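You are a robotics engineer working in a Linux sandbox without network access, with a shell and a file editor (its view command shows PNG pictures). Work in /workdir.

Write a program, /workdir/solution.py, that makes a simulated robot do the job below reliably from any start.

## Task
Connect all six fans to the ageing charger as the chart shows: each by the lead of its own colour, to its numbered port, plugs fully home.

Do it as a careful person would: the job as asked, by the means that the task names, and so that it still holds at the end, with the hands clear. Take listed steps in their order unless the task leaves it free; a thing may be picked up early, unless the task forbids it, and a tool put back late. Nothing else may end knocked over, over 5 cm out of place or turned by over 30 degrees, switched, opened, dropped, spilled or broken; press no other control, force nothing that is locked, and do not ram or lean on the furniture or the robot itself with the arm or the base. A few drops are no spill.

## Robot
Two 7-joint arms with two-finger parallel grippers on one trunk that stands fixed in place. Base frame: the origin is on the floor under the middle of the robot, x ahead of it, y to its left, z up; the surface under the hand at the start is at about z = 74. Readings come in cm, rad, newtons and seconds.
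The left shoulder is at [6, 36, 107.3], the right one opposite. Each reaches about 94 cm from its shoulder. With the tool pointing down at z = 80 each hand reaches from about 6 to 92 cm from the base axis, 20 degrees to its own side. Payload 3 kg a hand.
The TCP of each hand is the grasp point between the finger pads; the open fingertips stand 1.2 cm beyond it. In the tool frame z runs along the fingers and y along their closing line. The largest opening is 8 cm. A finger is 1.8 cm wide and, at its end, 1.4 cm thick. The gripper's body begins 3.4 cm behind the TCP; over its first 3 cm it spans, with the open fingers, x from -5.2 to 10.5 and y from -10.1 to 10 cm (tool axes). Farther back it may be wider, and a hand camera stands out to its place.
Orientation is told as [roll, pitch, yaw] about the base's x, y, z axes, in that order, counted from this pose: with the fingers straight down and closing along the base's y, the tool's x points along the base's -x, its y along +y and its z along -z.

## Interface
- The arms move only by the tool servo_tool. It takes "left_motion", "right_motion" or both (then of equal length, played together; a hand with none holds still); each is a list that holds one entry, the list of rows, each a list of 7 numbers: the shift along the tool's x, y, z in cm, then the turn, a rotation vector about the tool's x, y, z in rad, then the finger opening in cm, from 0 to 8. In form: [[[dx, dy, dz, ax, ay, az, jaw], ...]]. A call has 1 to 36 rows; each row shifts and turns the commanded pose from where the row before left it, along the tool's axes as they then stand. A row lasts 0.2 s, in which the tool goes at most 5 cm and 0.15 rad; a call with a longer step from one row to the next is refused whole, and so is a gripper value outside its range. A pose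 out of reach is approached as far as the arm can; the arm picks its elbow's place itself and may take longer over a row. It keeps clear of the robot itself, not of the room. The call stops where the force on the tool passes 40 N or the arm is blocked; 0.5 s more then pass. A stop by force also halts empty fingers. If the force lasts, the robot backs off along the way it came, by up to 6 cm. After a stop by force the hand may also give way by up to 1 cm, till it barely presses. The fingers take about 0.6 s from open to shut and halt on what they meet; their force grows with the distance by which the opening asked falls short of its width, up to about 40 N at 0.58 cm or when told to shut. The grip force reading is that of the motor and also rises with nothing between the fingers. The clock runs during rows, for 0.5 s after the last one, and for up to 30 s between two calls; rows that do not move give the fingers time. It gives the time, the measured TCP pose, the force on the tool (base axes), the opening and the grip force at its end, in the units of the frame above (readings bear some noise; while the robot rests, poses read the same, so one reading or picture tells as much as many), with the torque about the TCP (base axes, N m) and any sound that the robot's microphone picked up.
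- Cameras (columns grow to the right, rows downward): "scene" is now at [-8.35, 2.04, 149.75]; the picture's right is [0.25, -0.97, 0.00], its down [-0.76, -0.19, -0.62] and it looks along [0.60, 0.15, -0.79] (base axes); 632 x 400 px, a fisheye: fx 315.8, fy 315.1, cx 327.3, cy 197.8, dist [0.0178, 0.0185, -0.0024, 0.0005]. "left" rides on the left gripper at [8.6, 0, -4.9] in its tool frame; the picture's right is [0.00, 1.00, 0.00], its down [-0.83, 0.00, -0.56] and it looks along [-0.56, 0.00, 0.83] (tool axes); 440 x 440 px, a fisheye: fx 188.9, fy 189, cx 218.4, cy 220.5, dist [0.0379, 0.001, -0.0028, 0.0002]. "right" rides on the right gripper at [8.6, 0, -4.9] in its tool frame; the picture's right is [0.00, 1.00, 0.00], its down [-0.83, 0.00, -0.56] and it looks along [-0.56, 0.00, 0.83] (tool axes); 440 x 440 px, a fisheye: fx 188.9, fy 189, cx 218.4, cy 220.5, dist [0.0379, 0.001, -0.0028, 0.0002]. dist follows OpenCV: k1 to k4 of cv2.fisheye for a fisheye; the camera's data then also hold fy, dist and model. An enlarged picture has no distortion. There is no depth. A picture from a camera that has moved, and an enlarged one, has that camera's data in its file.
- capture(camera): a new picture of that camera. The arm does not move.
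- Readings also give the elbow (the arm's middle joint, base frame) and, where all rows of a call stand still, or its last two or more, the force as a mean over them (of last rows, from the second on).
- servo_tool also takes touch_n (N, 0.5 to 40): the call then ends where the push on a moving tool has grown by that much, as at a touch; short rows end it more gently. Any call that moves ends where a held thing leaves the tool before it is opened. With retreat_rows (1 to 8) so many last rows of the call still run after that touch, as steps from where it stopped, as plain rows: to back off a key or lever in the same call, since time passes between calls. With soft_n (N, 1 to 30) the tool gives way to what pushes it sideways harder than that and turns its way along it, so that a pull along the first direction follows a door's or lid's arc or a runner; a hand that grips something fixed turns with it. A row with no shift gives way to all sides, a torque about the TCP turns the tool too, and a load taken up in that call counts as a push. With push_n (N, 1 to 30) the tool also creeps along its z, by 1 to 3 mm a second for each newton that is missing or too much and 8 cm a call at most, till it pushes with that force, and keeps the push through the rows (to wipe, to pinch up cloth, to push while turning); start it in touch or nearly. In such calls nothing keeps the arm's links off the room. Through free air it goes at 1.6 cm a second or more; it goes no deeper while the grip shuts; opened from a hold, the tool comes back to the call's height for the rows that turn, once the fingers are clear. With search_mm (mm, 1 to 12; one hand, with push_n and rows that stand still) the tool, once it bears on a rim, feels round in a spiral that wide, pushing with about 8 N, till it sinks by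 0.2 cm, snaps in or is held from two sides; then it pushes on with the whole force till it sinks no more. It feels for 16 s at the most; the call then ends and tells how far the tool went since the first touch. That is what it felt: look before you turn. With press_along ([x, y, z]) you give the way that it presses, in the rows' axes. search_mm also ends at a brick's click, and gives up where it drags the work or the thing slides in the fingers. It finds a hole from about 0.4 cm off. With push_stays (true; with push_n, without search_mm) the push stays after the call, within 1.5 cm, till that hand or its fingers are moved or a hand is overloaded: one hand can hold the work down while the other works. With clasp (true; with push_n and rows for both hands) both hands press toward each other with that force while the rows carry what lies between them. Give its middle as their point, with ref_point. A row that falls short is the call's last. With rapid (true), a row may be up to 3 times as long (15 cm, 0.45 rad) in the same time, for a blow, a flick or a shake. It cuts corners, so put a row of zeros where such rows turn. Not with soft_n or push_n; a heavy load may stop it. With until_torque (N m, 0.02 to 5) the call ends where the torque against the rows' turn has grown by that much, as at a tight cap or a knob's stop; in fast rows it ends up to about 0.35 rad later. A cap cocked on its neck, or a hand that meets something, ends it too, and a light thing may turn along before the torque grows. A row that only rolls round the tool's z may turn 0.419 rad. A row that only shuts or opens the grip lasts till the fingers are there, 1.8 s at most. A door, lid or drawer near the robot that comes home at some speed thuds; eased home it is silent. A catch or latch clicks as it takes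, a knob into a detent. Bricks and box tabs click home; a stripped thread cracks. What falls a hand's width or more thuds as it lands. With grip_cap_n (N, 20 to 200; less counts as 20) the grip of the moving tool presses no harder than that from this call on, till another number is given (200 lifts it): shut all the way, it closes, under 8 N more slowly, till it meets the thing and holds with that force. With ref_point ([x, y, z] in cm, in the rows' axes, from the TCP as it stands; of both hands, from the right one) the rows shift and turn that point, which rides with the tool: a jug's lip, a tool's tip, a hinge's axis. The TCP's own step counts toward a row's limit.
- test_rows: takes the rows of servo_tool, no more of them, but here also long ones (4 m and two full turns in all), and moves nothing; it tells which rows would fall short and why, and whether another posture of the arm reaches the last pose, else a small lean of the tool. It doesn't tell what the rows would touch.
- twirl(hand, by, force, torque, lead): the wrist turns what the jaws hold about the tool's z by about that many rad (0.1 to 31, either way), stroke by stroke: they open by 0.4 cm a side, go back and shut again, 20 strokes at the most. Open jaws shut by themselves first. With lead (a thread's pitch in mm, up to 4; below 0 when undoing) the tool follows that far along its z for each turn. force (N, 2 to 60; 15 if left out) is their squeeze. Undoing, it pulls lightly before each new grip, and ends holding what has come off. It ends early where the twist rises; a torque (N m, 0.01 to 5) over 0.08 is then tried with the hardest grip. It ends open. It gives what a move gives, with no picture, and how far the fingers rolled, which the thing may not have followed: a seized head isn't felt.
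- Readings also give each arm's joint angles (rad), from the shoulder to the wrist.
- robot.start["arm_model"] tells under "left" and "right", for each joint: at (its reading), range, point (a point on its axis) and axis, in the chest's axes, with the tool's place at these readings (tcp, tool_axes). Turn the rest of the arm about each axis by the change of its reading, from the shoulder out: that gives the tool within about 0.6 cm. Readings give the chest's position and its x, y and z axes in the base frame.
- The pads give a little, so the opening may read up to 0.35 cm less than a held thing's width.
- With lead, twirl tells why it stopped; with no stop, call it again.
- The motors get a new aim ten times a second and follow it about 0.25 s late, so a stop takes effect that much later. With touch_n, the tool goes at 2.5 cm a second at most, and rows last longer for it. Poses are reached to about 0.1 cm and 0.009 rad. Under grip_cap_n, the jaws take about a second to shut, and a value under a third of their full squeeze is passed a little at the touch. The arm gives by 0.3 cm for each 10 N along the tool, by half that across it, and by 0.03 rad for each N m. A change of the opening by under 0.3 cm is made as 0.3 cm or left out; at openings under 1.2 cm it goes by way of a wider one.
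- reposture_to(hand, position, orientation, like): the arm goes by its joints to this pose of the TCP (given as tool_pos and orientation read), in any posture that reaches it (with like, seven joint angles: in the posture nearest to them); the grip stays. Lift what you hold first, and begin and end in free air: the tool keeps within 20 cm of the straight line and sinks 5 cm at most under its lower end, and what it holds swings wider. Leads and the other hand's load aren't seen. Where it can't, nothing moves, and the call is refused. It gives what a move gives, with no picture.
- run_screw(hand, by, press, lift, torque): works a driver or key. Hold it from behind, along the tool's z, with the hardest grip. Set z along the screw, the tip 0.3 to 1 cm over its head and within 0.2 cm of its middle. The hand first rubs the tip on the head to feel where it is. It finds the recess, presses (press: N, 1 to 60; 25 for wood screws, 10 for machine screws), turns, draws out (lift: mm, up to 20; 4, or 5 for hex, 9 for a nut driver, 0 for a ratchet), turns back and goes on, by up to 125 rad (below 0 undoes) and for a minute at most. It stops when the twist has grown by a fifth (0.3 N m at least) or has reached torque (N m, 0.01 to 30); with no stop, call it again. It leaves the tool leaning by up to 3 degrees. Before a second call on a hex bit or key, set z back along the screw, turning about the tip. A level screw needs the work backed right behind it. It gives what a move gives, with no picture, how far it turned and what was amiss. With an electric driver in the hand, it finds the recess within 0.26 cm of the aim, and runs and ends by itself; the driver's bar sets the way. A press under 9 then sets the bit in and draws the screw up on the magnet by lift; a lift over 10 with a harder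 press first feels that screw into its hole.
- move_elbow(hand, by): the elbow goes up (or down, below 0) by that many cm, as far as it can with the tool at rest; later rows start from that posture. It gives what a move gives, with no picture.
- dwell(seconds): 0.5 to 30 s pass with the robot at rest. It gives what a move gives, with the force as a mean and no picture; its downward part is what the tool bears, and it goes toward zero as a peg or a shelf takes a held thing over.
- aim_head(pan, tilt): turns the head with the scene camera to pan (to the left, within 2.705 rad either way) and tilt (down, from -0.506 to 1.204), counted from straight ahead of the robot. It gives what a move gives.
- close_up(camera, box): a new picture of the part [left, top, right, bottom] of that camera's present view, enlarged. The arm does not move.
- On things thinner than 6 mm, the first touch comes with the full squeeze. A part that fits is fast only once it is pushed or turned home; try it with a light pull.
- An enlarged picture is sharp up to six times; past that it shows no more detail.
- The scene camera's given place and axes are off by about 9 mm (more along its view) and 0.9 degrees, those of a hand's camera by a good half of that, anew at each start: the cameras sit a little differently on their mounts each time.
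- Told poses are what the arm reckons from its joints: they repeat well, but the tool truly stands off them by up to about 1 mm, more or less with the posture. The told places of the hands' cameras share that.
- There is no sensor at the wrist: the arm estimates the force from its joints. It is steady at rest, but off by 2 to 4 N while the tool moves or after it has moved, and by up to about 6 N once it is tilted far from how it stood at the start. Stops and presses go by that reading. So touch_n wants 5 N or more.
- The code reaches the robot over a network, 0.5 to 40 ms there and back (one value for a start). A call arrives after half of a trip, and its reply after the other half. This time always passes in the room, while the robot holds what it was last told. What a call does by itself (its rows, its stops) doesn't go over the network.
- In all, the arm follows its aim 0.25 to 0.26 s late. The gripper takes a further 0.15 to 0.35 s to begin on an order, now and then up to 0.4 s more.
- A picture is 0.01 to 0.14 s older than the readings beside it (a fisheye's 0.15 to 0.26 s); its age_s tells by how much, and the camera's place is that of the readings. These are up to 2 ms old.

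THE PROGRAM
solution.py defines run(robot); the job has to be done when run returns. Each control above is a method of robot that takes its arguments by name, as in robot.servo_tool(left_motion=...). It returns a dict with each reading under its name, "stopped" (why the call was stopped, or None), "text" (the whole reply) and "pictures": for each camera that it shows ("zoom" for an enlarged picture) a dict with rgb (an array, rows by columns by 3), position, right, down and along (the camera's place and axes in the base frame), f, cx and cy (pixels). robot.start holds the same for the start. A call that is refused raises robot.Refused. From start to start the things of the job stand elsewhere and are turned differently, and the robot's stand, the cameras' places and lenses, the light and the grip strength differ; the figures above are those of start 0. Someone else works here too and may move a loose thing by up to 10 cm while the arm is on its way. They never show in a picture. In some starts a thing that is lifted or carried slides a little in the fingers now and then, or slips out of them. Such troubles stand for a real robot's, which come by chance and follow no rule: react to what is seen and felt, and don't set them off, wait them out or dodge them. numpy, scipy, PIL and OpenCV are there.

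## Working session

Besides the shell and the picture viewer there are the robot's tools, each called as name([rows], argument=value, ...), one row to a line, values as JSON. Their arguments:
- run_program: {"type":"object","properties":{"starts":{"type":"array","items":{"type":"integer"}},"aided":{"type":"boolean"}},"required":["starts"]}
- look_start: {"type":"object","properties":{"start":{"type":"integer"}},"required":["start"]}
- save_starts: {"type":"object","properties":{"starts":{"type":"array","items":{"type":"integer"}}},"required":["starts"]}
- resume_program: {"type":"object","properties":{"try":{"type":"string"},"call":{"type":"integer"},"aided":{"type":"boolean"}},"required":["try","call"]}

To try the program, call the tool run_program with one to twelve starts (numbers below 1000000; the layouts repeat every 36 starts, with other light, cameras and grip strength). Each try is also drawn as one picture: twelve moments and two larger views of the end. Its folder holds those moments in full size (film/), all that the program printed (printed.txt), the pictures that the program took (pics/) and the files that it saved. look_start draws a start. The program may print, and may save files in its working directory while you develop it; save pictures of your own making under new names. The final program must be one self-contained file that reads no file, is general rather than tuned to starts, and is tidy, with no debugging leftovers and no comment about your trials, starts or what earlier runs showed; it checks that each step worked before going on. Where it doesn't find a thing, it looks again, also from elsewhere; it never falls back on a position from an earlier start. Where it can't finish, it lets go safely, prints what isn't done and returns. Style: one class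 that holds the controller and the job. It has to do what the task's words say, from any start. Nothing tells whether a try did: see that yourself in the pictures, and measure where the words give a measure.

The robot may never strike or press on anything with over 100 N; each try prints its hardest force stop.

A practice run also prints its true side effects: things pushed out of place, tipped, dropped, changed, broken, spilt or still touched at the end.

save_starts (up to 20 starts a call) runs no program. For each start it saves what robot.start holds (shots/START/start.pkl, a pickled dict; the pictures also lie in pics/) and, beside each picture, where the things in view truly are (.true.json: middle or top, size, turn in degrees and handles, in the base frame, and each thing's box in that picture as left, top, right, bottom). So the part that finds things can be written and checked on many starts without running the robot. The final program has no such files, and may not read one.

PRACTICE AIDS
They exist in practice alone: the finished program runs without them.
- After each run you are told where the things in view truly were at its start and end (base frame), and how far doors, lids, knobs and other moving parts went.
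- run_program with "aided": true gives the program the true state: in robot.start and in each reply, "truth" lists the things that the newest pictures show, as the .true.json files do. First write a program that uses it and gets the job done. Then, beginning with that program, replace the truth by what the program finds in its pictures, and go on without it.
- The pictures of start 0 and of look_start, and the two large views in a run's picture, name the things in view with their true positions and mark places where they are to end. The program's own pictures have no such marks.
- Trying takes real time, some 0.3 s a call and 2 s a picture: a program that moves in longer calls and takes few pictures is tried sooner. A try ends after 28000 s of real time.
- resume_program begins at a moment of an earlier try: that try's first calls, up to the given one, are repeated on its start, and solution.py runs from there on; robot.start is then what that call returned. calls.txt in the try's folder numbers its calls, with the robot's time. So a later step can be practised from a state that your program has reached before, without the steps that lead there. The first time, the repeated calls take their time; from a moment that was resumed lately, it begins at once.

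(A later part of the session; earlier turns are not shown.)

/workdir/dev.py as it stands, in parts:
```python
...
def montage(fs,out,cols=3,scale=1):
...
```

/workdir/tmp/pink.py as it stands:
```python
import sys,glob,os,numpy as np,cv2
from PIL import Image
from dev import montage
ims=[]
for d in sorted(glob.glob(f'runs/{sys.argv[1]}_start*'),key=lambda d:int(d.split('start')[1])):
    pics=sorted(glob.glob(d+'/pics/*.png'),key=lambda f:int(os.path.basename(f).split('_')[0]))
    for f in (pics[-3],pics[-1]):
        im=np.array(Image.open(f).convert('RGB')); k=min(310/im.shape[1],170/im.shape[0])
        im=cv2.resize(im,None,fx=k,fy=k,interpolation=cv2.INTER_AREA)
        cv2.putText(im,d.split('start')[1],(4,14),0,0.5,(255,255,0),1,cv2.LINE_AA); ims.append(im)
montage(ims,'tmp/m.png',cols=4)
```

run_program(starts=[4000,4296,4333,4370,4407,4444,4481,4518,4555,4592,4629,4666])

```text
start 4000: the program ran to its end; ended at 953 s after 742 calls; force stops 0; side effects: none; picture: runs/094_start4000/film.png
truly, at the start (base frame, cm): blue charge lead middle [39.4, 25.2, 74.3]; blue wide plug middle [53.1, 25.4, 74.4], turned -82.0 degrees; blue narrow plug middle [52.9, 29.4, 74.4], turned -81.0 degrees; yellow charge lead middle [38.6, 22.2, 74.2]; yellow wide plug middle [51.0, 15.6, 74.4], turned -108.0 degrees; yellow narrow plug middle [52.1, 19.5, 74.4], turned -108.0 degrees; green charge lead middle [40.8, 4.0, 74.2]; green wide plug middle [54.3, 7.2, 74.4], turned -69.0 degrees; green narrow plug middle [52.9, 10.9, 74.4], turned -69.0 degrees; purple charge lead middle [43.8, -11.2, 74.2]; purple wide plug middle [56.2, -4.3, 74.4], turned -66.0 degrees; purple narrow plug middle [57.1, -8.3, 74.4], turned -68.0 degrees; white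 charge lead middle [43.2, -18.4, 74.2]; white wide plug middle [56.0, -13.2, 74.4], turned -76.0 degrees; white narrow plug middle [57.2, -17.1, 74.4], turned -79.0 degrees; pink charge lead middle [43.6, -34.7, 74.2]
truly, at the end (base frame, cm): blue charge lead middle [54.2, 15.3, 77.1]; blue wide plug middle [61.8, 6.5, 78.0], turned 90.0 degrees; blue narrow plug middle [61.9, 30.4, 79.0], turned -88.0 degrees; yellow charge lead middle [50.5, 10.3, 76.2]; yellow wide plug middle [61.7, 0.5, 78.0], turned -90.0 degrees; yellow narrow plug middle [61.9, 23.5, 79.0], turned -90.0 degrees; green charge lead middle [48.5, 13.5, 75.6]; green wide plug middle [61.8, 9.5, 78.0], turned -90.0 degrees; green narrow plug middle [61.9, 16.6, 79.0], turned -90.0 degrees; purple charge lead middle [48.5, -10.1, 75.8]; purple wide plug middle [61.7, -5.5, 78.0], turned -90.0 degrees; purple narrow plug middle [61.9, -12.5, 79.0], turned -90.0 degrees; white charge lead middle [49.5, -8.0, 76.1]; white wide plug middle [61.8, 3.5, 78.0], turned -90.0 degrees; white narrow plug middle [61.9, -19.5, 79.0], turned -90.0 degrees; pink charge lead middle [49.7, -14.8, 76.2]
All six fans are connected as the chart shows.

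start 4296: the program ran to its end; ended at 833 s after 637 calls; force stops 0; side effects: none; picture: runs/094_start4296/film.png
truly, at the start (base frame, cm): blue charge lead middle [42.9, 23.6, 74.3]; blue wide plug middle [56.9, 25.1, 74.4], turned -75.0 degrees; blue narrow plug middle [55.4, 29.1, 74.4], turned -81.0 degrees; yellow charge lead middle [44.1, 23.3, 74.2]; yellow wide plug middle [54.8, 14.1, 74.4], turned -121.0 degrees; yellow narrow plug middle [56.7, 17.7, 74.4], turned -122.0 degrees; green charge lead middle [46.1, 4.9, 74.2]; green wide plug middle [60.0, 4.5, 74.4], turned -83.0 degrees; green narrow plug middle [59.5, 8.5, 74.4], turned -83.0 degrees; purple charge lead middle [49.8, -7.7, 74.2]; purple wide plug middle [63.2, -4.2, 74.4], turned -84.0 degrees; purple narrow plug middle [63.6, -8.2, 74.4], turned -84.0 degrees; white charge lead middle [48.0, -22.5, 74.3]; white wide plug middle [59.4, -14.5, 74.4], turned -68.0 degrees; white narrow plug middle [61.0, -17.8, 74.4], turned -69.0 degrees; pink charge lead middle [46.6, -20.9, 74.3]
truly, at the end (base frame, cm): blue charge lead middle [54.7, 18.7, 76.0]; blue wide plug middle [66.8, 6.5, 78.0], turned -90.0 degrees; blue narrow plug middle [66.9, 30.5, 79.0], turned -90.0 degrees; yellow charge lead middle [54.5, 11.8, 75.9]; yellow wide plug middle [66.7, 0.5, 77.9], turned -90.0 degrees; yellow narrow plug middle [66.9, 23.4, 79.0], turned -90.0 degrees; green charge lead middle [54.0, 10.0, 75.6]; green wide plug middle [66.7, 9.5, 77.9], turned -90.0 degrees; green narrow plug middle [66.9, 16.5, 79.0], turned -90.0 degrees; purple charge lead middle [53.6, -9.9, 75.5]; purple wide plug middle [66.7, -5.6, 78.0], turned -87.0 degrees; purple narrow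 plug middle [66.9, -12.5, 79.0], turned -90.0 degrees; white charge lead middle [58.0, -6.1, 76.8]; white wide plug middle [66.8, 3.5, 78.0], turned -90.0 degrees; white narrow plug middle [66.9, -19.5, 79.0], turned -90.0 degrees; pink charge lead middle [60.3, -11.4, 77.7]
All six fans are connected as the chart shows.

start 4333: the program ran to its end; ended at 627 s after 490 calls; force stops 0; side effects: none; picture: runs/094_start4333/film.png
truly, at the start (base frame, cm): blue charge lead middle [58.4, 37.6, 74.2]; blue wide plug middle [69.7, 29.4, 74.4], turned -118.0 degrees; blue narrow plug middle [71.5, 32.9, 74.4], turned -118.0 degrees; yellow charge lead middle [51.6, 15.9, 74.2]; yellow wide plug middle [65.6, 16.0, 74.4], turned -81.0 degrees; yellow narrow plug middle [64.9, 19.9, 74.4], turned -81.0 degrees; green charge lead middle [57.4, 10.0, 74.2]; green wide plug middle [69.4, 7.8, 74.4], turned -120.0 degrees; green narrow plug middle [71.4, 11.3, 74.4], turned -120.0 degrees; purple charge lead middle [54.1, -4.9, 74.2]; purple wide plug middle [67.7, -2.0, 74.4], turned -86.0 degrees; purple narrow plug middle [67.9, -6.0, 74.4], turned -86.0 degrees; white charge lead middle [54.1, -18.2, 74.4]; white wide plug middle [66.6, -11.7, 74.4], turned -69.0 degrees; white narrow plug middle [67.5, -15.6, 74.4], turned -72.0 degrees; pink charge lead middle [51.1, -19.0, 74.2]
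truly, at the end (base frame, cm): blue charge lead middle [64.6, 18.9, 76.1]; blue wide plug middle [76.8, 6.5, 78.0], turned -90.0 degrees; blue narrow plug middle [76.9, 30.5, 79.0], turned -90.0 degrees; yellow charge lead middle [64.6, 11.9, 76.0]; yellow wide plug middle [76.7, 0.4, 78.0], turned -87.0 degrees; yellow narrow plug middle [76.9, 23.5, 79.0], turned -90.0 degrees; green charge lead middle [63.6, 12.4, 75.8]; green wide plug middle [76.7, 9.5, 78.0], turned -90.0 degrees; green narrow plug middle [76.9, 16.4, 79.0], turned -90.0 degrees; purple charge lead middle [63.5, -9.3, 75.8]; purple wide plug middle [76.7, -5.6, 78.0], turned -87.0 degrees; purple narrow plug middle [76.9, -12.5, 79.0], turned -90.0 degrees; white charge lead middle [64.7, -8.9, 76.0]; white wide plug middle [76.8, 3.5, 78.0], turned -90.0 degrees; white narrow plug middle [76.9, -19.5, 79.0], turned -90.0 degrees; pink charge lead middle [67.9, -16.9, 76.9]
All six fans are connected as the chart shows.

start 4370: the program ran to its end; ended at 640 s after 493 calls; force stops 0; side effects: none; picture: runs/094_start4370/film.png
truly, at the start (base frame, cm): blue charge lead middle [43.3, 11.6, 74.2]; blue wide plug middle [57.0, 8.7, 74.4], turned -94.0 degrees; blue narrow plug middle [57.2, 12.7, 74.4], turned -94.0 degrees; yellow charge lead middle [46.1, -1.3, 74.2]; yellow wide plug middle [59.9, 0.5, 74.4], turned -75.0 degrees; yellow narrow plug middle [58.8, 4.4, 74.4], turned -74.0 degrees; green charge lead middle [48.3, -8.2, 74.3]; green wide plug middle [61.6, -12.1, 74.4], turned -98.0 degrees; green narrow plug middle [62.1, -8.1, 74.4], turned -98.0 degrees; purple charge lead middle [46.5, -20.0, 74.2]; purple wide plug middle [60.3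, -18.1, 74.4], turned -91.0 degrees; purple narrow plug middle [60.3, -22.1, 74.4], turned -91.0 degrees; white charge lead middle [44.5, -30.5, 74.3]; white wide plug middle [57.7, -25.9, 74.4], turned -83.0 degrees; white narrow plug middle [58.3, -29.7, 74.4], turned -78.0 degrees; pink charge lead middle [51.1, -29.5, 74.3]
truly, at the end (base frame, cm): blue charge lead middle [54.6, 2.5, 76.2]; blue wide plug middle [66.7, -8.4, 78.0], turned -93.0 degrees; blue narrow plug middle [66.9, 15.5, 79.0], turned -90.0 degrees; yellow charge lead middle [54.8, -1.6, 76.3]; yellow wide plug middle [66.8, -14.5, 78.0], turned -90.0 degrees; yellow narrow plug middle [66.9, 8.6, 79.0], turned -90.0 degrees; green charge lead middle [53.4, -1.5, 75.8]; green wide plug middle [66.7, -5.4, 78.0], turned -92.0 degrees; green narrow plug middle [66.9, 1.5, 79.0], turned -90.0 degrees; purple charge lead middle [53.7, -25.9, 75.7]; purple wide plug middle [66.8, -20.5, 78.0], turned -90.0 degrees; purple narrow plug middle [66.9, -27.5, 78.9], turned -90.0 degrees; white charge lead middle [55.1, -22.0, 75.9]; white wide plug middle [66.7, -11.4, 78.0], turned -93.0 degrees; white narrow plug middle [66.9, -34.4, 79.0], turned -91.0 degrees; pink charge lead middle [54.7, -29.8, 76.2]
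All six fans are connected as the chart shows.

start 4407: the program ran to its end; ended at 728 s after 555 calls; force stops 0; side effects: none; picture: runs/094_start4407/film.png
truly, at the start (base frame, cm): blue charge lead middle [49.4, 20.1, 74.2]; blue wide plug middle [62.7, 16.5, 74.4], turned -96.0 degrees; blue narrow plug middle [63.4, 20.4, 74.4], turned -95.0 degrees; yellow charge lead middle [55.4, 18.0, 74.3]; yellow wide plug middle [68.2, 12.2, 74.4], turned -105.0 degrees; yellow narrow plug middle [69.0, 16.1, 74.4], turned -105.0 degrees; green charge lead middle [57.3, 9.2, 74.2]; green wide plug middle [70.4, 4.4, 74.4], turned -102.0 degrees; green narrow plug middle [71.2, 8.3, 74.4], turned -102.0 degrees; purple charge lead middle [52.9, -1.9, 74.2]; purple wide plug middle [66.9, -1.4, 74.4], turned -96.0 degrees; purple narrow plug middle [66.4, -5.4, 74.4], turned -96.0 degrees; white charge lead middle [55.2, -23.2, 74.2]; white wide plug middle [68.6, -19.4, 74.4], turned -83.0 degrees; white narrow plug middle [69.1, -23.4, 74.4], turned -83.0 degrees; pink charge lead middle [57.8, -32.2, 74.2]
truly, at the end (base frame, cm): blue charge lead middle [69.3, 7.6, 77.3]; blue wide plug middle [76.7, 1.5, 78.0], turned -90.0 degrees; blue narrow plug middle [76.9, 25.5, 79.0], turned -90.0 degrees; yellow charge lead middle [65.2, 7.6, 76.3]; yellow wide plug middle [76.7, -4.5, 78.0], turned -90.0 degrees; yellow narrow plug middle [76.9, 18.5, 79.0], turned -90.0 degrees; green charge lead middle [63.5, 7.4, 75.7]; green wide plug middle [76.7, 4.6, 78.0], turned -93.0 degrees; green narrow plug middle [76.9, 11.5, 79.0], turned -90.0 degrees; purple charge lead middle [63.5, -15.1, 75.8]; purple wide plug middle [76.7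, -10.5, 78.0], turned -88.0 degrees; purple narrow plug middle [76.9, -17.5, 79.0], turned -90.0 degrees; white charge lead middle [64.6, -12.8, 75.8]; white wide plug middle [76.7, -1.4, 78.0], turned -93.0 degrees; white narrow plug middle [76.9, -24.5, 78.9], turned -90.0 degrees; pink charge lead middle [64.7, -20.0, 76.1]
All six fans are connected as the chart shows.

start 4444: the program ran to its end; ended at 651 s after 501 calls; force stops 0; side effects: none; picture: runs/094_start4444/film.png
truly, at the start (base frame, cm): blue charge lead middle [47.5, 18.4, 74.2]; blue wide plug middle [61.3, 16.7, 74.4], turned -89.0 degrees; blue narrow plug middle [61.2, 20.7, 74.4], turned -89.0 degrees; yellow charge lead middle [47.7, -0.3, 74.3]; yellow wide plug middle [61.2, 3.1, 74.4], turned -70.0 degrees; yellow narrow plug middle [59.6, 6.8, 74.4], turned -68.0 degrees; green charge lead middle [46.5, 0.2, 74.3]; green wide plug middle [58.8, -6.3, 74.4], turned -109.0 degrees; green narrow plug middle [60.0, -2.8, 74.4], turned -107.0 degrees; purple charge lead middle [45.0, -12.3, 74.2]; purple wide plug middle [58.9, -14.1, 74.4], turned -106.0 degrees; purple narrow plug middle [57.7, -17.9, 74.4], turned -106.0 degrees; white charge lead middle [46.4, -26.0, 74.2]; white wide plug middle [60.1, -23.5, 74.4], turned -88.0 degrees; white narrow plug middle [60.2, -27.5, 74.4], turned -88.0 degrees; pink charge lead middle [48.0, -43.4, 74.2]
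truly, at the end (base frame, cm): blue charge lead middle [54.6, 8.7, 76.2]; blue wide plug middle [66.7, -3.5, 78.0], turned -90.0 degrees; blue narrow plug middle [66.9, 20.5, 79.0], turned -90.0 degrees; yellow charge lead middle [54.8, 1.6, 75.9]; yellow wide plug middle [66.7, -9.6, 78.0], turned -87.0 degrees; yellow narrow plug middle [66.9, 13.5, 79.0], turned -90.0 degrees; green charge lead middle [53.8, 1.9, 75.8]; green wide plug middle [66.7, -0.4, 78.0], turned -92.0 degrees; green narrow plug middle [66.9, 6.5, 79.0], turned -90.0 degrees; purple charge lead middle [53.5, -19.7, 75.7]; purple wide plug middle [66.7, -15.5, 77.9], turned -90.0 degrees; purple narrow plug middle [66.9, -22.5, 79.0], turned -90.0 degrees; white charge lead middle [54.6, -18.0, 76.1]; white wide plug middle [66.8, -6.5, 78.0], turned -90.0 degrees; white narrow plug middle [66.9, -29.5, 79.0], turned -90.0 degrees; pink charge lead middle [54.7, -24.8, 76.2]
All six fans are connected as the chart shows.

start 4481: the program ran to its end; ended at 777 s after 604 calls; force stops 0; side effects: none; picture: runs/094_start4481/film.png
truly, at the start (base frame, cm): blue charge lead middle [37.3, 18.9, 74.1]; blue wide plug middle [50.7, 22.6, 74.4], turned -66.0 degrees; blue narrow plug middle [49.1, 26.3, 74.4], turned -66.0 degrees; yellow charge lead middle [46.6, 16.9, 74.2]; yellow wide plug middle [60.3, 19.8, 74.4], turned -70.0 degrees; yellow narrow plug middle [58.9, 23.5, 74.4], turned -70.0 degrees; green charge lead middle [48.9, 7.4, 74.2]; green wide plug middle [62.0, 2.6, 74.4], turned -102.0 degrees; green narrow plug middle [62.8, 6.6, 74.4], turned -102.0 degrees; purple charge lead middle [48.8, -7.0, 74.2]; purple wide plug middle [61.9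, -2.1, 74.4], turned -78.0 degrees; purple narrow plug middle [62.7, -6.0, 74.4], turned -80.0 degrees; white charge lead middle [49.1, -5.9, 74.3]; white wide plug middle [61.1, -12.8, 74.4], turned -125.0 degrees; white narrow plug middle [58.8, -16.0, 74.4], turned -125.0 degrees; pink charge lead middle [45.0, -19.5, 74.2]
truly, at the end (base frame, cm): blue charge lead middle [54.6, 18.7, 76.2]; blue wide plug middle [66.8, 6.5, 78.0], turned -90.0 degrees; blue narrow plug middle [66.9, 30.5, 79.0], turned -90.0 degrees; yellow charge lead middle [54.5, 12.1, 76.2]; yellow wide plug middle [66.7, 0.5, 78.0], turned -91.0 degrees; yellow narrow plug middle [66.9, 23.5, 79.0], turned -90.0 degrees; green charge lead middle [53.5, 12.7, 75.8]; green wide plug middle [66.8, 9.5, 78.0], turned -90.0 degrees; green narrow plug middle [66.9, 16.5, 79.0], turned -90.0 degrees; purple charge lead middle [53.8, -7.6, 75.7]; purple wide plug middle [66.8, -5.5, 78.0], turned -90.0 degrees; purple narrow plug middle [66.9, -12.5, 79.0], turned -90.0 degrees; white charge lead middle [56.1, -10.3, 76.2]; white wide plug middle [66.7, 3.5, 78.0], turned -91.0 degrees; white narrow plug middle [66.9, -19.5, 79.0], turned -90.0 degrees; pink charge lead middle [54.7, -14.8, 76.2]
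All six fans are connected as the chart shows.

start 4518: the program ran to its end; ended at 809 s after 622 calls; force stops 0; side effects: none; picture: runs/094_start4518/film.png
truly, at the start (base frame, cm): blue charge lead middle [44.5, 35.9, 74.2]; blue wide plug middle [54.9, 26.5, 74.4], turned -118.0 degrees; blue narrow plug middle [57.3, 30.5, 74.4], turned -122.0 degrees; yellow charge lead middle [49.0, 27.8, 74.3]; yellow wide plug middle [61.4, 21.7, 74.4], turned -110.0 degrees; yellow narrow plug middle [62.7, 25.4, 74.4], turned -109.0 degrees; green charge lead middle [48.7, 6.8, 74.2]; green wide plug middle [62.4, 9.4, 74.4], turned -71.0 degrees; green narrow plug middle [61.0, 13.2, 74.4], turned -71.0 degrees; purple charge lead middle [48.3, -5.0, 74.2]; purple wide plug middle [60.9, 1.0, 74.4], turned -74.0 degrees; purple narrow plug middle [62.0, -2.8, 74.4], turned -74.0 degrees; white charge lead middle [44.8, -10.2, 74.2]; white wide plug middle [58.3, -8.7, 74.4], turned -81.0 degrees; white narrow plug middle [58.8, -12.5, 74.4], turned -93.0 degrees; pink charge lead middle [38.2, -22.0, 74.2]
truly, at the end (base frame, cm): blue charge lead middle [54.8, 23.9, 76.0]; blue wide plug middle [66.8, 11.5, 78.0], turned -90.0 degrees; blue narrow plug middle [66.9, 35.5, 79.0], turned -90.0 degrees; yellow charge lead middle [54.5, 17.6, 76.1]; yellow wide plug middle [66.7, 5.4, 78.0], turned -88.0 degrees; yellow narrow plug middle [66.9, 28.5, 79.0], turned -90.0 degrees; green charge lead middle [53.6, 17.9, 75.6]; green wide plug middle [66.7, 14.5, 77.9], turned -90.0 degrees; green narrow plug middle [66.9, 21.6, 79.0], turned -90.0 degrees; purple charge lead middle [53.5, -4.1, 75.8]; purple wide plug middle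 [66.7, -0.5, 77.9], turned -90.0 degrees; purple narrow plug middle [66.9, -7.5, 79.0], turned -90.0 degrees; white charge lead middle [54.8, -4.6, 76.1]; white wide plug middle [66.8, 8.5, 78.0], turned -90.0 degrees; white narrow plug middle [66.9, -14.6, 79.0], turned -90.0 degrees; pink charge lead middle [54.7, -8.4, 76.3]
All six fans are connected as the chart shows.

start 4555: the program ran to its end; ended at 1700 s after 1171 calls; force stops 0; side effects: none; picture: runs/094_start4555/film.png
truly, at the start (base frame, cm): blue charge lead middle [45.2, 13.5, 74.2]; blue wide plug middle [58.3, 8.8, 74.4], turned -101.0 degrees; blue narrow plug middle [59.1, 12.8, 74.4], turned -101.0 degrees; yellow charge lead middle [53.4, 13.4, 74.3]; yellow wide plug middle [67.0, 14.2, 74.4], turned -79.0 degrees; yellow narrow plug middle [66.2, 18.2, 74.4], turned -79.0 degrees; green charge lead middle [57.5, -0.3, 74.3]; green wide plug middle [69.7, 6.3, 74.4], turned -54.0 degrees; green narrow plug middle [67.3, 9.5, 74.4], turned -54.0 degrees; purple charge lead middle [52.4, -3.1, 74.3]; purple wide plug middle [66.2, -5.0, 74.4], turned -106.0 degrees; purple narrow plug middle [65.1, -9.0, 74.4], turned -105.0 degrees; white charge lead middle [48.2, -15.9, 74.3]; white wide plug middle [62.1, -13.0, 74.4], turned -88.0 degrees; white narrow plug middle [61.8, -16.9, 74.4], turned -90.0 degrees; pink charge lead middle [47.8, -19.5, 74.3]
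truly, at the end (base frame, cm): blue charge lead middle [59.8, 12.7, 76.1]; blue wide plug middle [71.8, 1.5, 78.0], turned -90.0 degrees; blue narrow plug middle [71.9, 25.4, 79.0], turned -90.0 degrees; yellow charge lead middle [59.6, 8.6, 75.9]; yellow wide plug middle [71.7, -4.5, 77.9], turned -90.0 degrees; yellow narrow plug middle [71.9, 18.5, 79.0], turned -90.0 degrees; green charge lead middle [58.6, 6.8, 75.7]; green wide plug middle [71.8, 4.5, 78.0], turned -90.0 degrees; green narrow plug middle [71.9, 11.4, 78.9], turned -89.0 degrees; purple charge lead middle [58.5, -14.6, 75.6]; purple wide plug middle [71.7, -10.5, 77.9], turned -90.0 degrees; purple narrow plug middle [71.9, -17.5, 79.0], turned -90.0 degrees; white charge lead middle [60.2, -13.0, 75.5]; white wide plug middle [71.7, -1.5, 78.0], turned -91.0 degrees; white narrow plug middle [71.9, -24.4, 78.9], turned -91.0 degrees; pink charge lead middle [65.6, -15.3, 78.0]
All six fans are connected as the chart shows.

start 4592: the program ran to its end; ended at 579 s after 447 calls; force stops 0; side effects: none; picture: runs/094_start4592/film.png
truly, at the start (base frame, cm): blue charge lead middle [52.5, 26.3, 74.2]; blue wide plug middle [66.1, 22.9, 74.4], turned -95.0 degrees; blue narrow plug middle [66.4, 26.9, 74.4], turned -95.0 degrees; yellow charge lead middle [54.9, 7.4, 74.2]; yellow wide plug middle [68.7, 9.5, 74.4], turned -69.0 degrees; yellow narrow plug middle [67.3, 13.3, 74.4], turned -68.0 degrees; green charge lead middle [49.4, 0.5, 74.2]; green wide plug middle [63.1, -1.6, 74.4], turned -91.0 degrees; green narrow plug middle [63.1, 2.2, 74.4], turned -87.0 degrees; purple charge lead middle [54.9, -16.4, 74.2]; purple wide plug middle [65.7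, -7.7, 74.4], turned -66.0 degrees; purple narrow plug middle [67.7, -11.2, 74.4], turned -63.0 degrees; white charge lead middle [51.7, -13.9, 74.4]; white wide plug middle [65.1, -17.9, 74.5], turned -114.0 degrees; white narrow plug middle [63.2, -21.6, 74.4], turned -112.0 degrees; pink charge lead middle [48.0, -35.0, 74.2]
truly, at the end (base frame, cm): blue charge lead middle [59.6, 13.8, 76.2]; blue wide plug middle [71.8, 1.5, 78.0], turned -90.0 degrees; blue narrow plug middle [71.9, 25.4, 79.0], turned -90.0 degrees; yellow charge lead middle [59.6, 7.2, 75.9]; yellow wide plug middle [71.7, -4.5, 78.0], turned -90.0 degrees; yellow narrow plug middle [71.9, 18.5, 79.0], turned -90.0 degrees; green charge lead middle [58.5, 8.7, 75.8]; green wide plug middle [71.7, 4.5, 78.0], turned -90.0 degrees; green narrow plug middle [71.9, 11.6, 79.0], turned -90.0 degrees; purple charge lead middle [58.6, -14.9, 75.7]; purple wide plug middle [71.7, -10.6, 78.0], turned -89.0 degrees; purple narrow plug middle [71.9, -17.5, 79.0], turned -90.0 degrees; white charge lead middle [59.5, -13.1, 76.1]; white wide plug middle [71.7, -1.6, 78.0], turned -88.0 degrees; white narrow plug middle [71.9, -24.5, 79.0], turned -90.0 degrees; pink charge lead middle [59.7, -19.8, 76.2]
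All six fans are connected as the chart shows.

start 4629: the program ran to its end; ended at 641 s after 493 calls; force stops 0; side effects: none; picture: runs/094_start4629/film.png
truly, at the start (base frame, cm): blue charge lead middle [54.4, 33.1, 74.2]; blue wide plug middle [67.9, 29.8, 74.4], turned -96.0 degrees; blue narrow plug middle [68.3, 33.8, 74.4], turned -96.0 degrees; yellow charge lead middle [53.3, 14.5, 74.2]; yellow wide plug middle [66.8, 15.6, 74.4], turned -85.0 degrees; yellow narrow plug middle [66.5, 19.6, 74.4], turned -76.0 degrees; green charge lead middle [55.1, 7.4, 74.3]; green wide plug middle [68.2, 2.6, 74.4], turned -102.0 degrees; green narrow plug middle [68.8, 6.5, 74.4], turned -101.0 degrees; purple charge lead middle [53.7, -11.3, 74.2]; purple wide plug middle [65.6, -4.1, 74.4], turned -67.0 degrees; purple narrow plug middle [67.2, -7.8, 74.4], turned -67.0 degrees; white charge lead middle [51.6, -17.0, 74.3]; white wide plug middle [64.8, -13.1, 74.4], turned -79.0 degrees; white narrow plug middle [65.5, -17.1, 74.4], turned -79.0 degrees; pink charge lead middle [44.9, -22.2, 74.2]
truly, at the end (base frame, cm): blue charge lead middle [59.9, 19.7, 75.8]; blue wide plug middle [71.7, 6.5, 78.0], turned -90.0 degrees; blue narrow plug middle [71.8, 30.6, 79.0], turned -90.0 degrees; yellow charge lead middle [59.6, 12.1, 76.0]; yellow wide plug middle [71.7, 0.5, 78.0], turned -90.0 degrees; yellow narrow plug middle [71.9, 23.5, 79.0], turned -90.0 degrees; green charge lead middle [59.3, 12.5, 75.7]; green wide plug middle [71.7, 9.6, 78.0], turned -92.0 degrees; green narrow plug middle [71.9, 16.5, 79.0], turned -90.0 degrees; purple charge lead middle [58.5, -10.6, 75.7]; purple wide plug middle [71.7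, -5.6, 78.0], turned -88.0 degrees; purple narrow plug middle [71.9, -12.5, 79.0], turned -90.0 degrees; white charge lead middle [59.9, -8.6, 76.2]; white wide plug middle [71.7, 3.5, 78.0], turned -90.0 degrees; white narrow plug middle [71.9, -19.4, 79.0], turned -90.0 degrees; pink charge lead middle [59.7, -13.2, 76.3]
All six fans are connected as the chart shows.

start 4666: the program ran to its end; ended at 643 s after 491 calls; force stops 0; side effects: none; picture: runs/094_start4666/film.png
truly, at the start (base frame, cm): blue charge lead middle [54.4, 39.7, 74.2]; blue wide plug middle [63.9, 29.5, 74.4], turned -129.0 degrees; blue narrow plug middle [66.4, 32.6, 74.4], turned -129.0 degrees; yellow charge lead middle [51.7, 16.4, 74.2]; yellow wide plug middle [65.5, 14.2, 74.4], turned -91.0 degrees; yellow narrow plug middle [65.5, 18.2, 74.4], turned -91.0 degrees; green charge lead middle [52.4, 8.7, 74.2]; green wide plug middle [65.3, 3.6, 74.4], turned -103.0 degrees; green narrow plug middle [66.2, 7.5, 74.4], turned -103.0 degrees; purple charge lead middle [53.2, -0.2, 74.2]; purple wide plug middle [67.1, -1.2, 74.4], turned -103.0 degrees; purple narrow plug middle [66.2, -5.1, 74.4], turned -103.0 degrees; white charge lead middle [51.4, -7.2, 74.2]; white wide plug middle [64.7, -11.4, 74.4], turned -116.0 degrees; white narrow plug middle [62.9, -15.0, 74.4], turned -116.0 degrees; pink charge lead middle [53.5, -31.6, 74.2]
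truly, at the end (base frame, cm): blue charge lead middle [59.6, 18.8, 76.1]; blue wide plug middle [71.7, 6.5, 77.9], turned -90.0 degrees; blue narrow plug middle [71.9, 30.5, 79.0], turned -90.0 degrees; yellow charge lead middle [59.6, 12.3, 76.0]; yellow wide plug middle [71.8, 0.5, 78.0], turned -90.0 degrees; yellow narrow plug middle [71.9, 23.5, 79.0], turned -90.0 degrees; green charge lead middle [58.4, 13.2, 75.8]; green wide plug middle [71.7, 9.5, 78.0], turned -91.0 degrees; green narrow plug middle [71.9, 16.5, 79.0], turned -90.0 degrees; purple charge lead middle [58.4, -8.7, 75.8]; purple wide plug middle [71.8, -5.5, 78.0], turned -90.0 degrees; purple narrow plug middle [71.9, -12.5, 79.0], turned -90.0 degrees; white charge lead middle [59.6, -8.1, 76.0]; white wide plug middle [71.7, 3.6, 78.0], turned -93.0 degrees; white narrow plug middle [71.9, -19.5, 79.0], turned -90.0 degrees; pink charge lead middle [59.8, -15.0, 76.1]
All six fans are connected as the chart shows.
```

```bash
cd /workdir; for d in runs/094_start*; do echo $d elbow $(grep -c move_elbow $d/calls.txt) repost $(grep -c reposture $d/calls.txt) $(cat $d/printed.txt); done; cmp solution.py tmp/final_v19.py && cmp solution.py runs/094_start4666/solution.py && echo final_in_place; PYTHONPATH=$PYTHONPATH:. python3 tmp/pink.py 094; cp tmp/m.png tmp/m1.png; python3 - <<'E'
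import glob,os,numpy as np,cv2
from PIL import Image
from dev import montage
def load(f,w,tag):
    im=np.array(Image.open(f).convert('RGB')); k=w/max(im.shape[:2])
    im=cv2.resize(im,None,fx=k,fy=k,interpolation=cv2.INTER_AREA if k<1 else cv2.INTER_CUBIC)
    cv2.putText(im,tag,(4,14),0,0.5,(255,255,0),1,cv2.LINE_AA); return im
ims=[]
for s in (4629,4000):
    pics=sorted(glob.glob(f'runs/094_start{s}/pics/*.png'),key=lambda f:int(os.path.basename(f).split('_')[0]))
    ims+=[load(f,460,str(s)) for f in (pics[-8],pics[-7],pics[-6])]
for f in sorted(glob.glob('runs/094_start4555/film/*.png'))[6:]:
    im=np.array(Image.open(f).convert('RGB'))[100:310,170:460]
    im=cv2.resize(im,None,fx=1.58,fy=1.58,interpolation=cv2.INTER_CUBIC)
    cv2.putText(im,f[14:],(4,14),0,0.5,(255,255,0),1,cv2.LINE_AA); ims.append(im)
montage(ims,'tmp/m.png',cols=3)
E
```

```text
runs/094_start4000 elbow 0 repost 0 All six fans are connected as the chart shows.
runs/094_start4296 elbow 0 repost 0 All six fans are connected as the chart shows.
runs/094_start4333 elbow 0 repost 0 All six fans are connected as the chart shows.
runs/094_start4370 elbow 0 repost 0 All six fans are connected as the chart shows.
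runs/094_start4407 elbow 0 repost 0 All six fans are connected as the chart shows.
runs/094_start4444 elbow 0 repost 0 All six fans are connected as the chart shows.
runs/094_start4481 elbow 0 repost 0 All six fans are connected as the chart shows.
runs/094_start4518 elbow 0 repost 0 All six fans are connected as the chart shows.
runs/094_start4555 elbow 0 repost 0 All six fans are connected as the chart shows.
runs/094_start4592 elbow 0 repost 0 All six fans are connected as the chart shows.
runs/094_start4629 elbow 0 repost 0 All six fans are connected as the chart shows.
runs/094_start4666 elbow 0 repost 0 All six fans are connected as the chart shows.
final_in_place
```

View /workdir/tmp/m1.png

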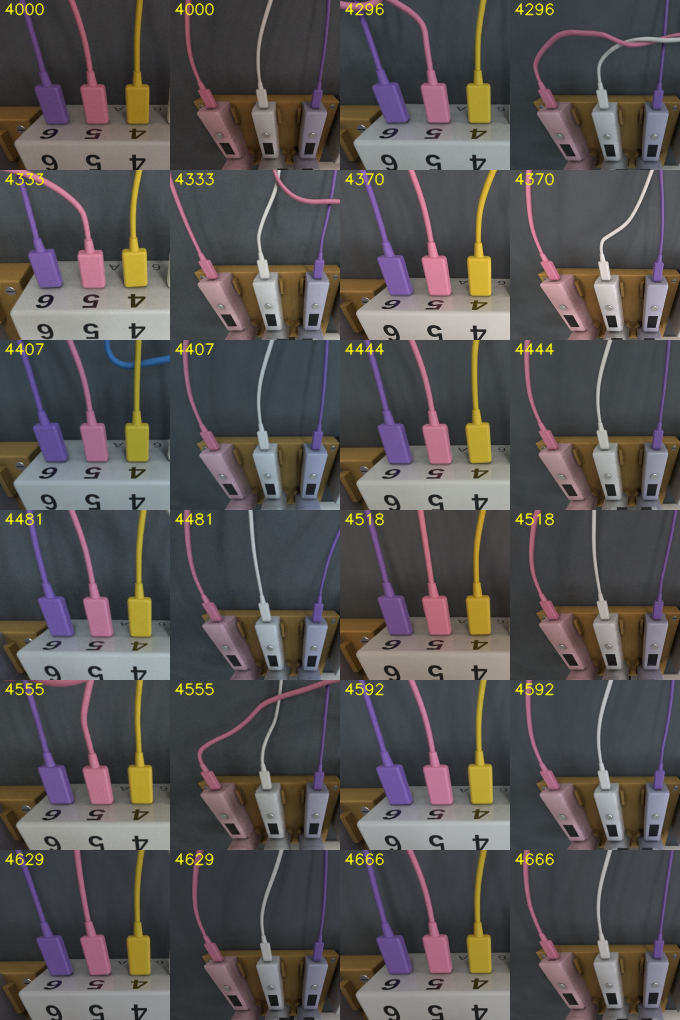

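View /workdir/tmp/m.png

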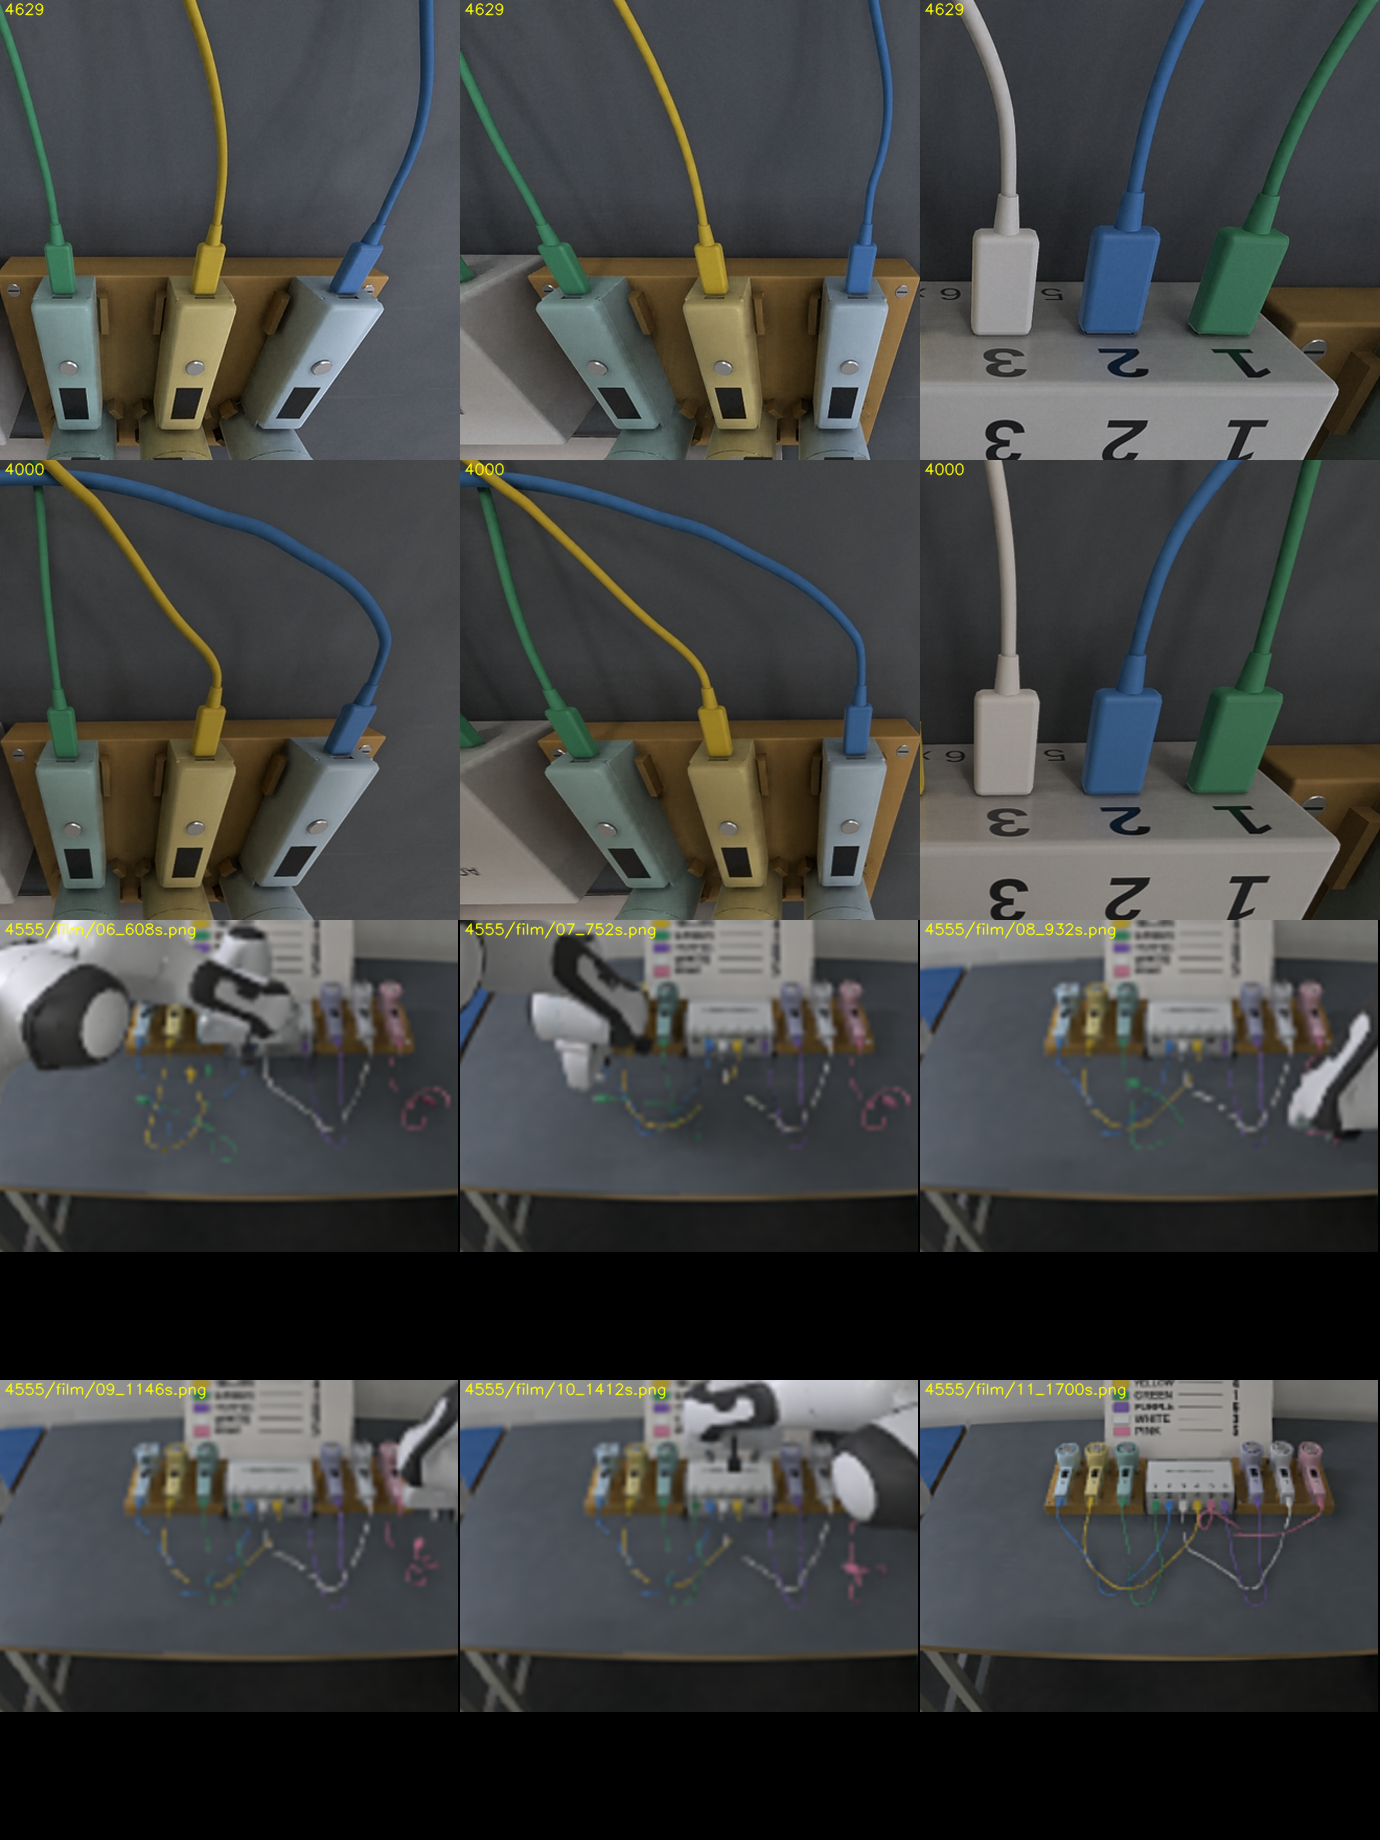

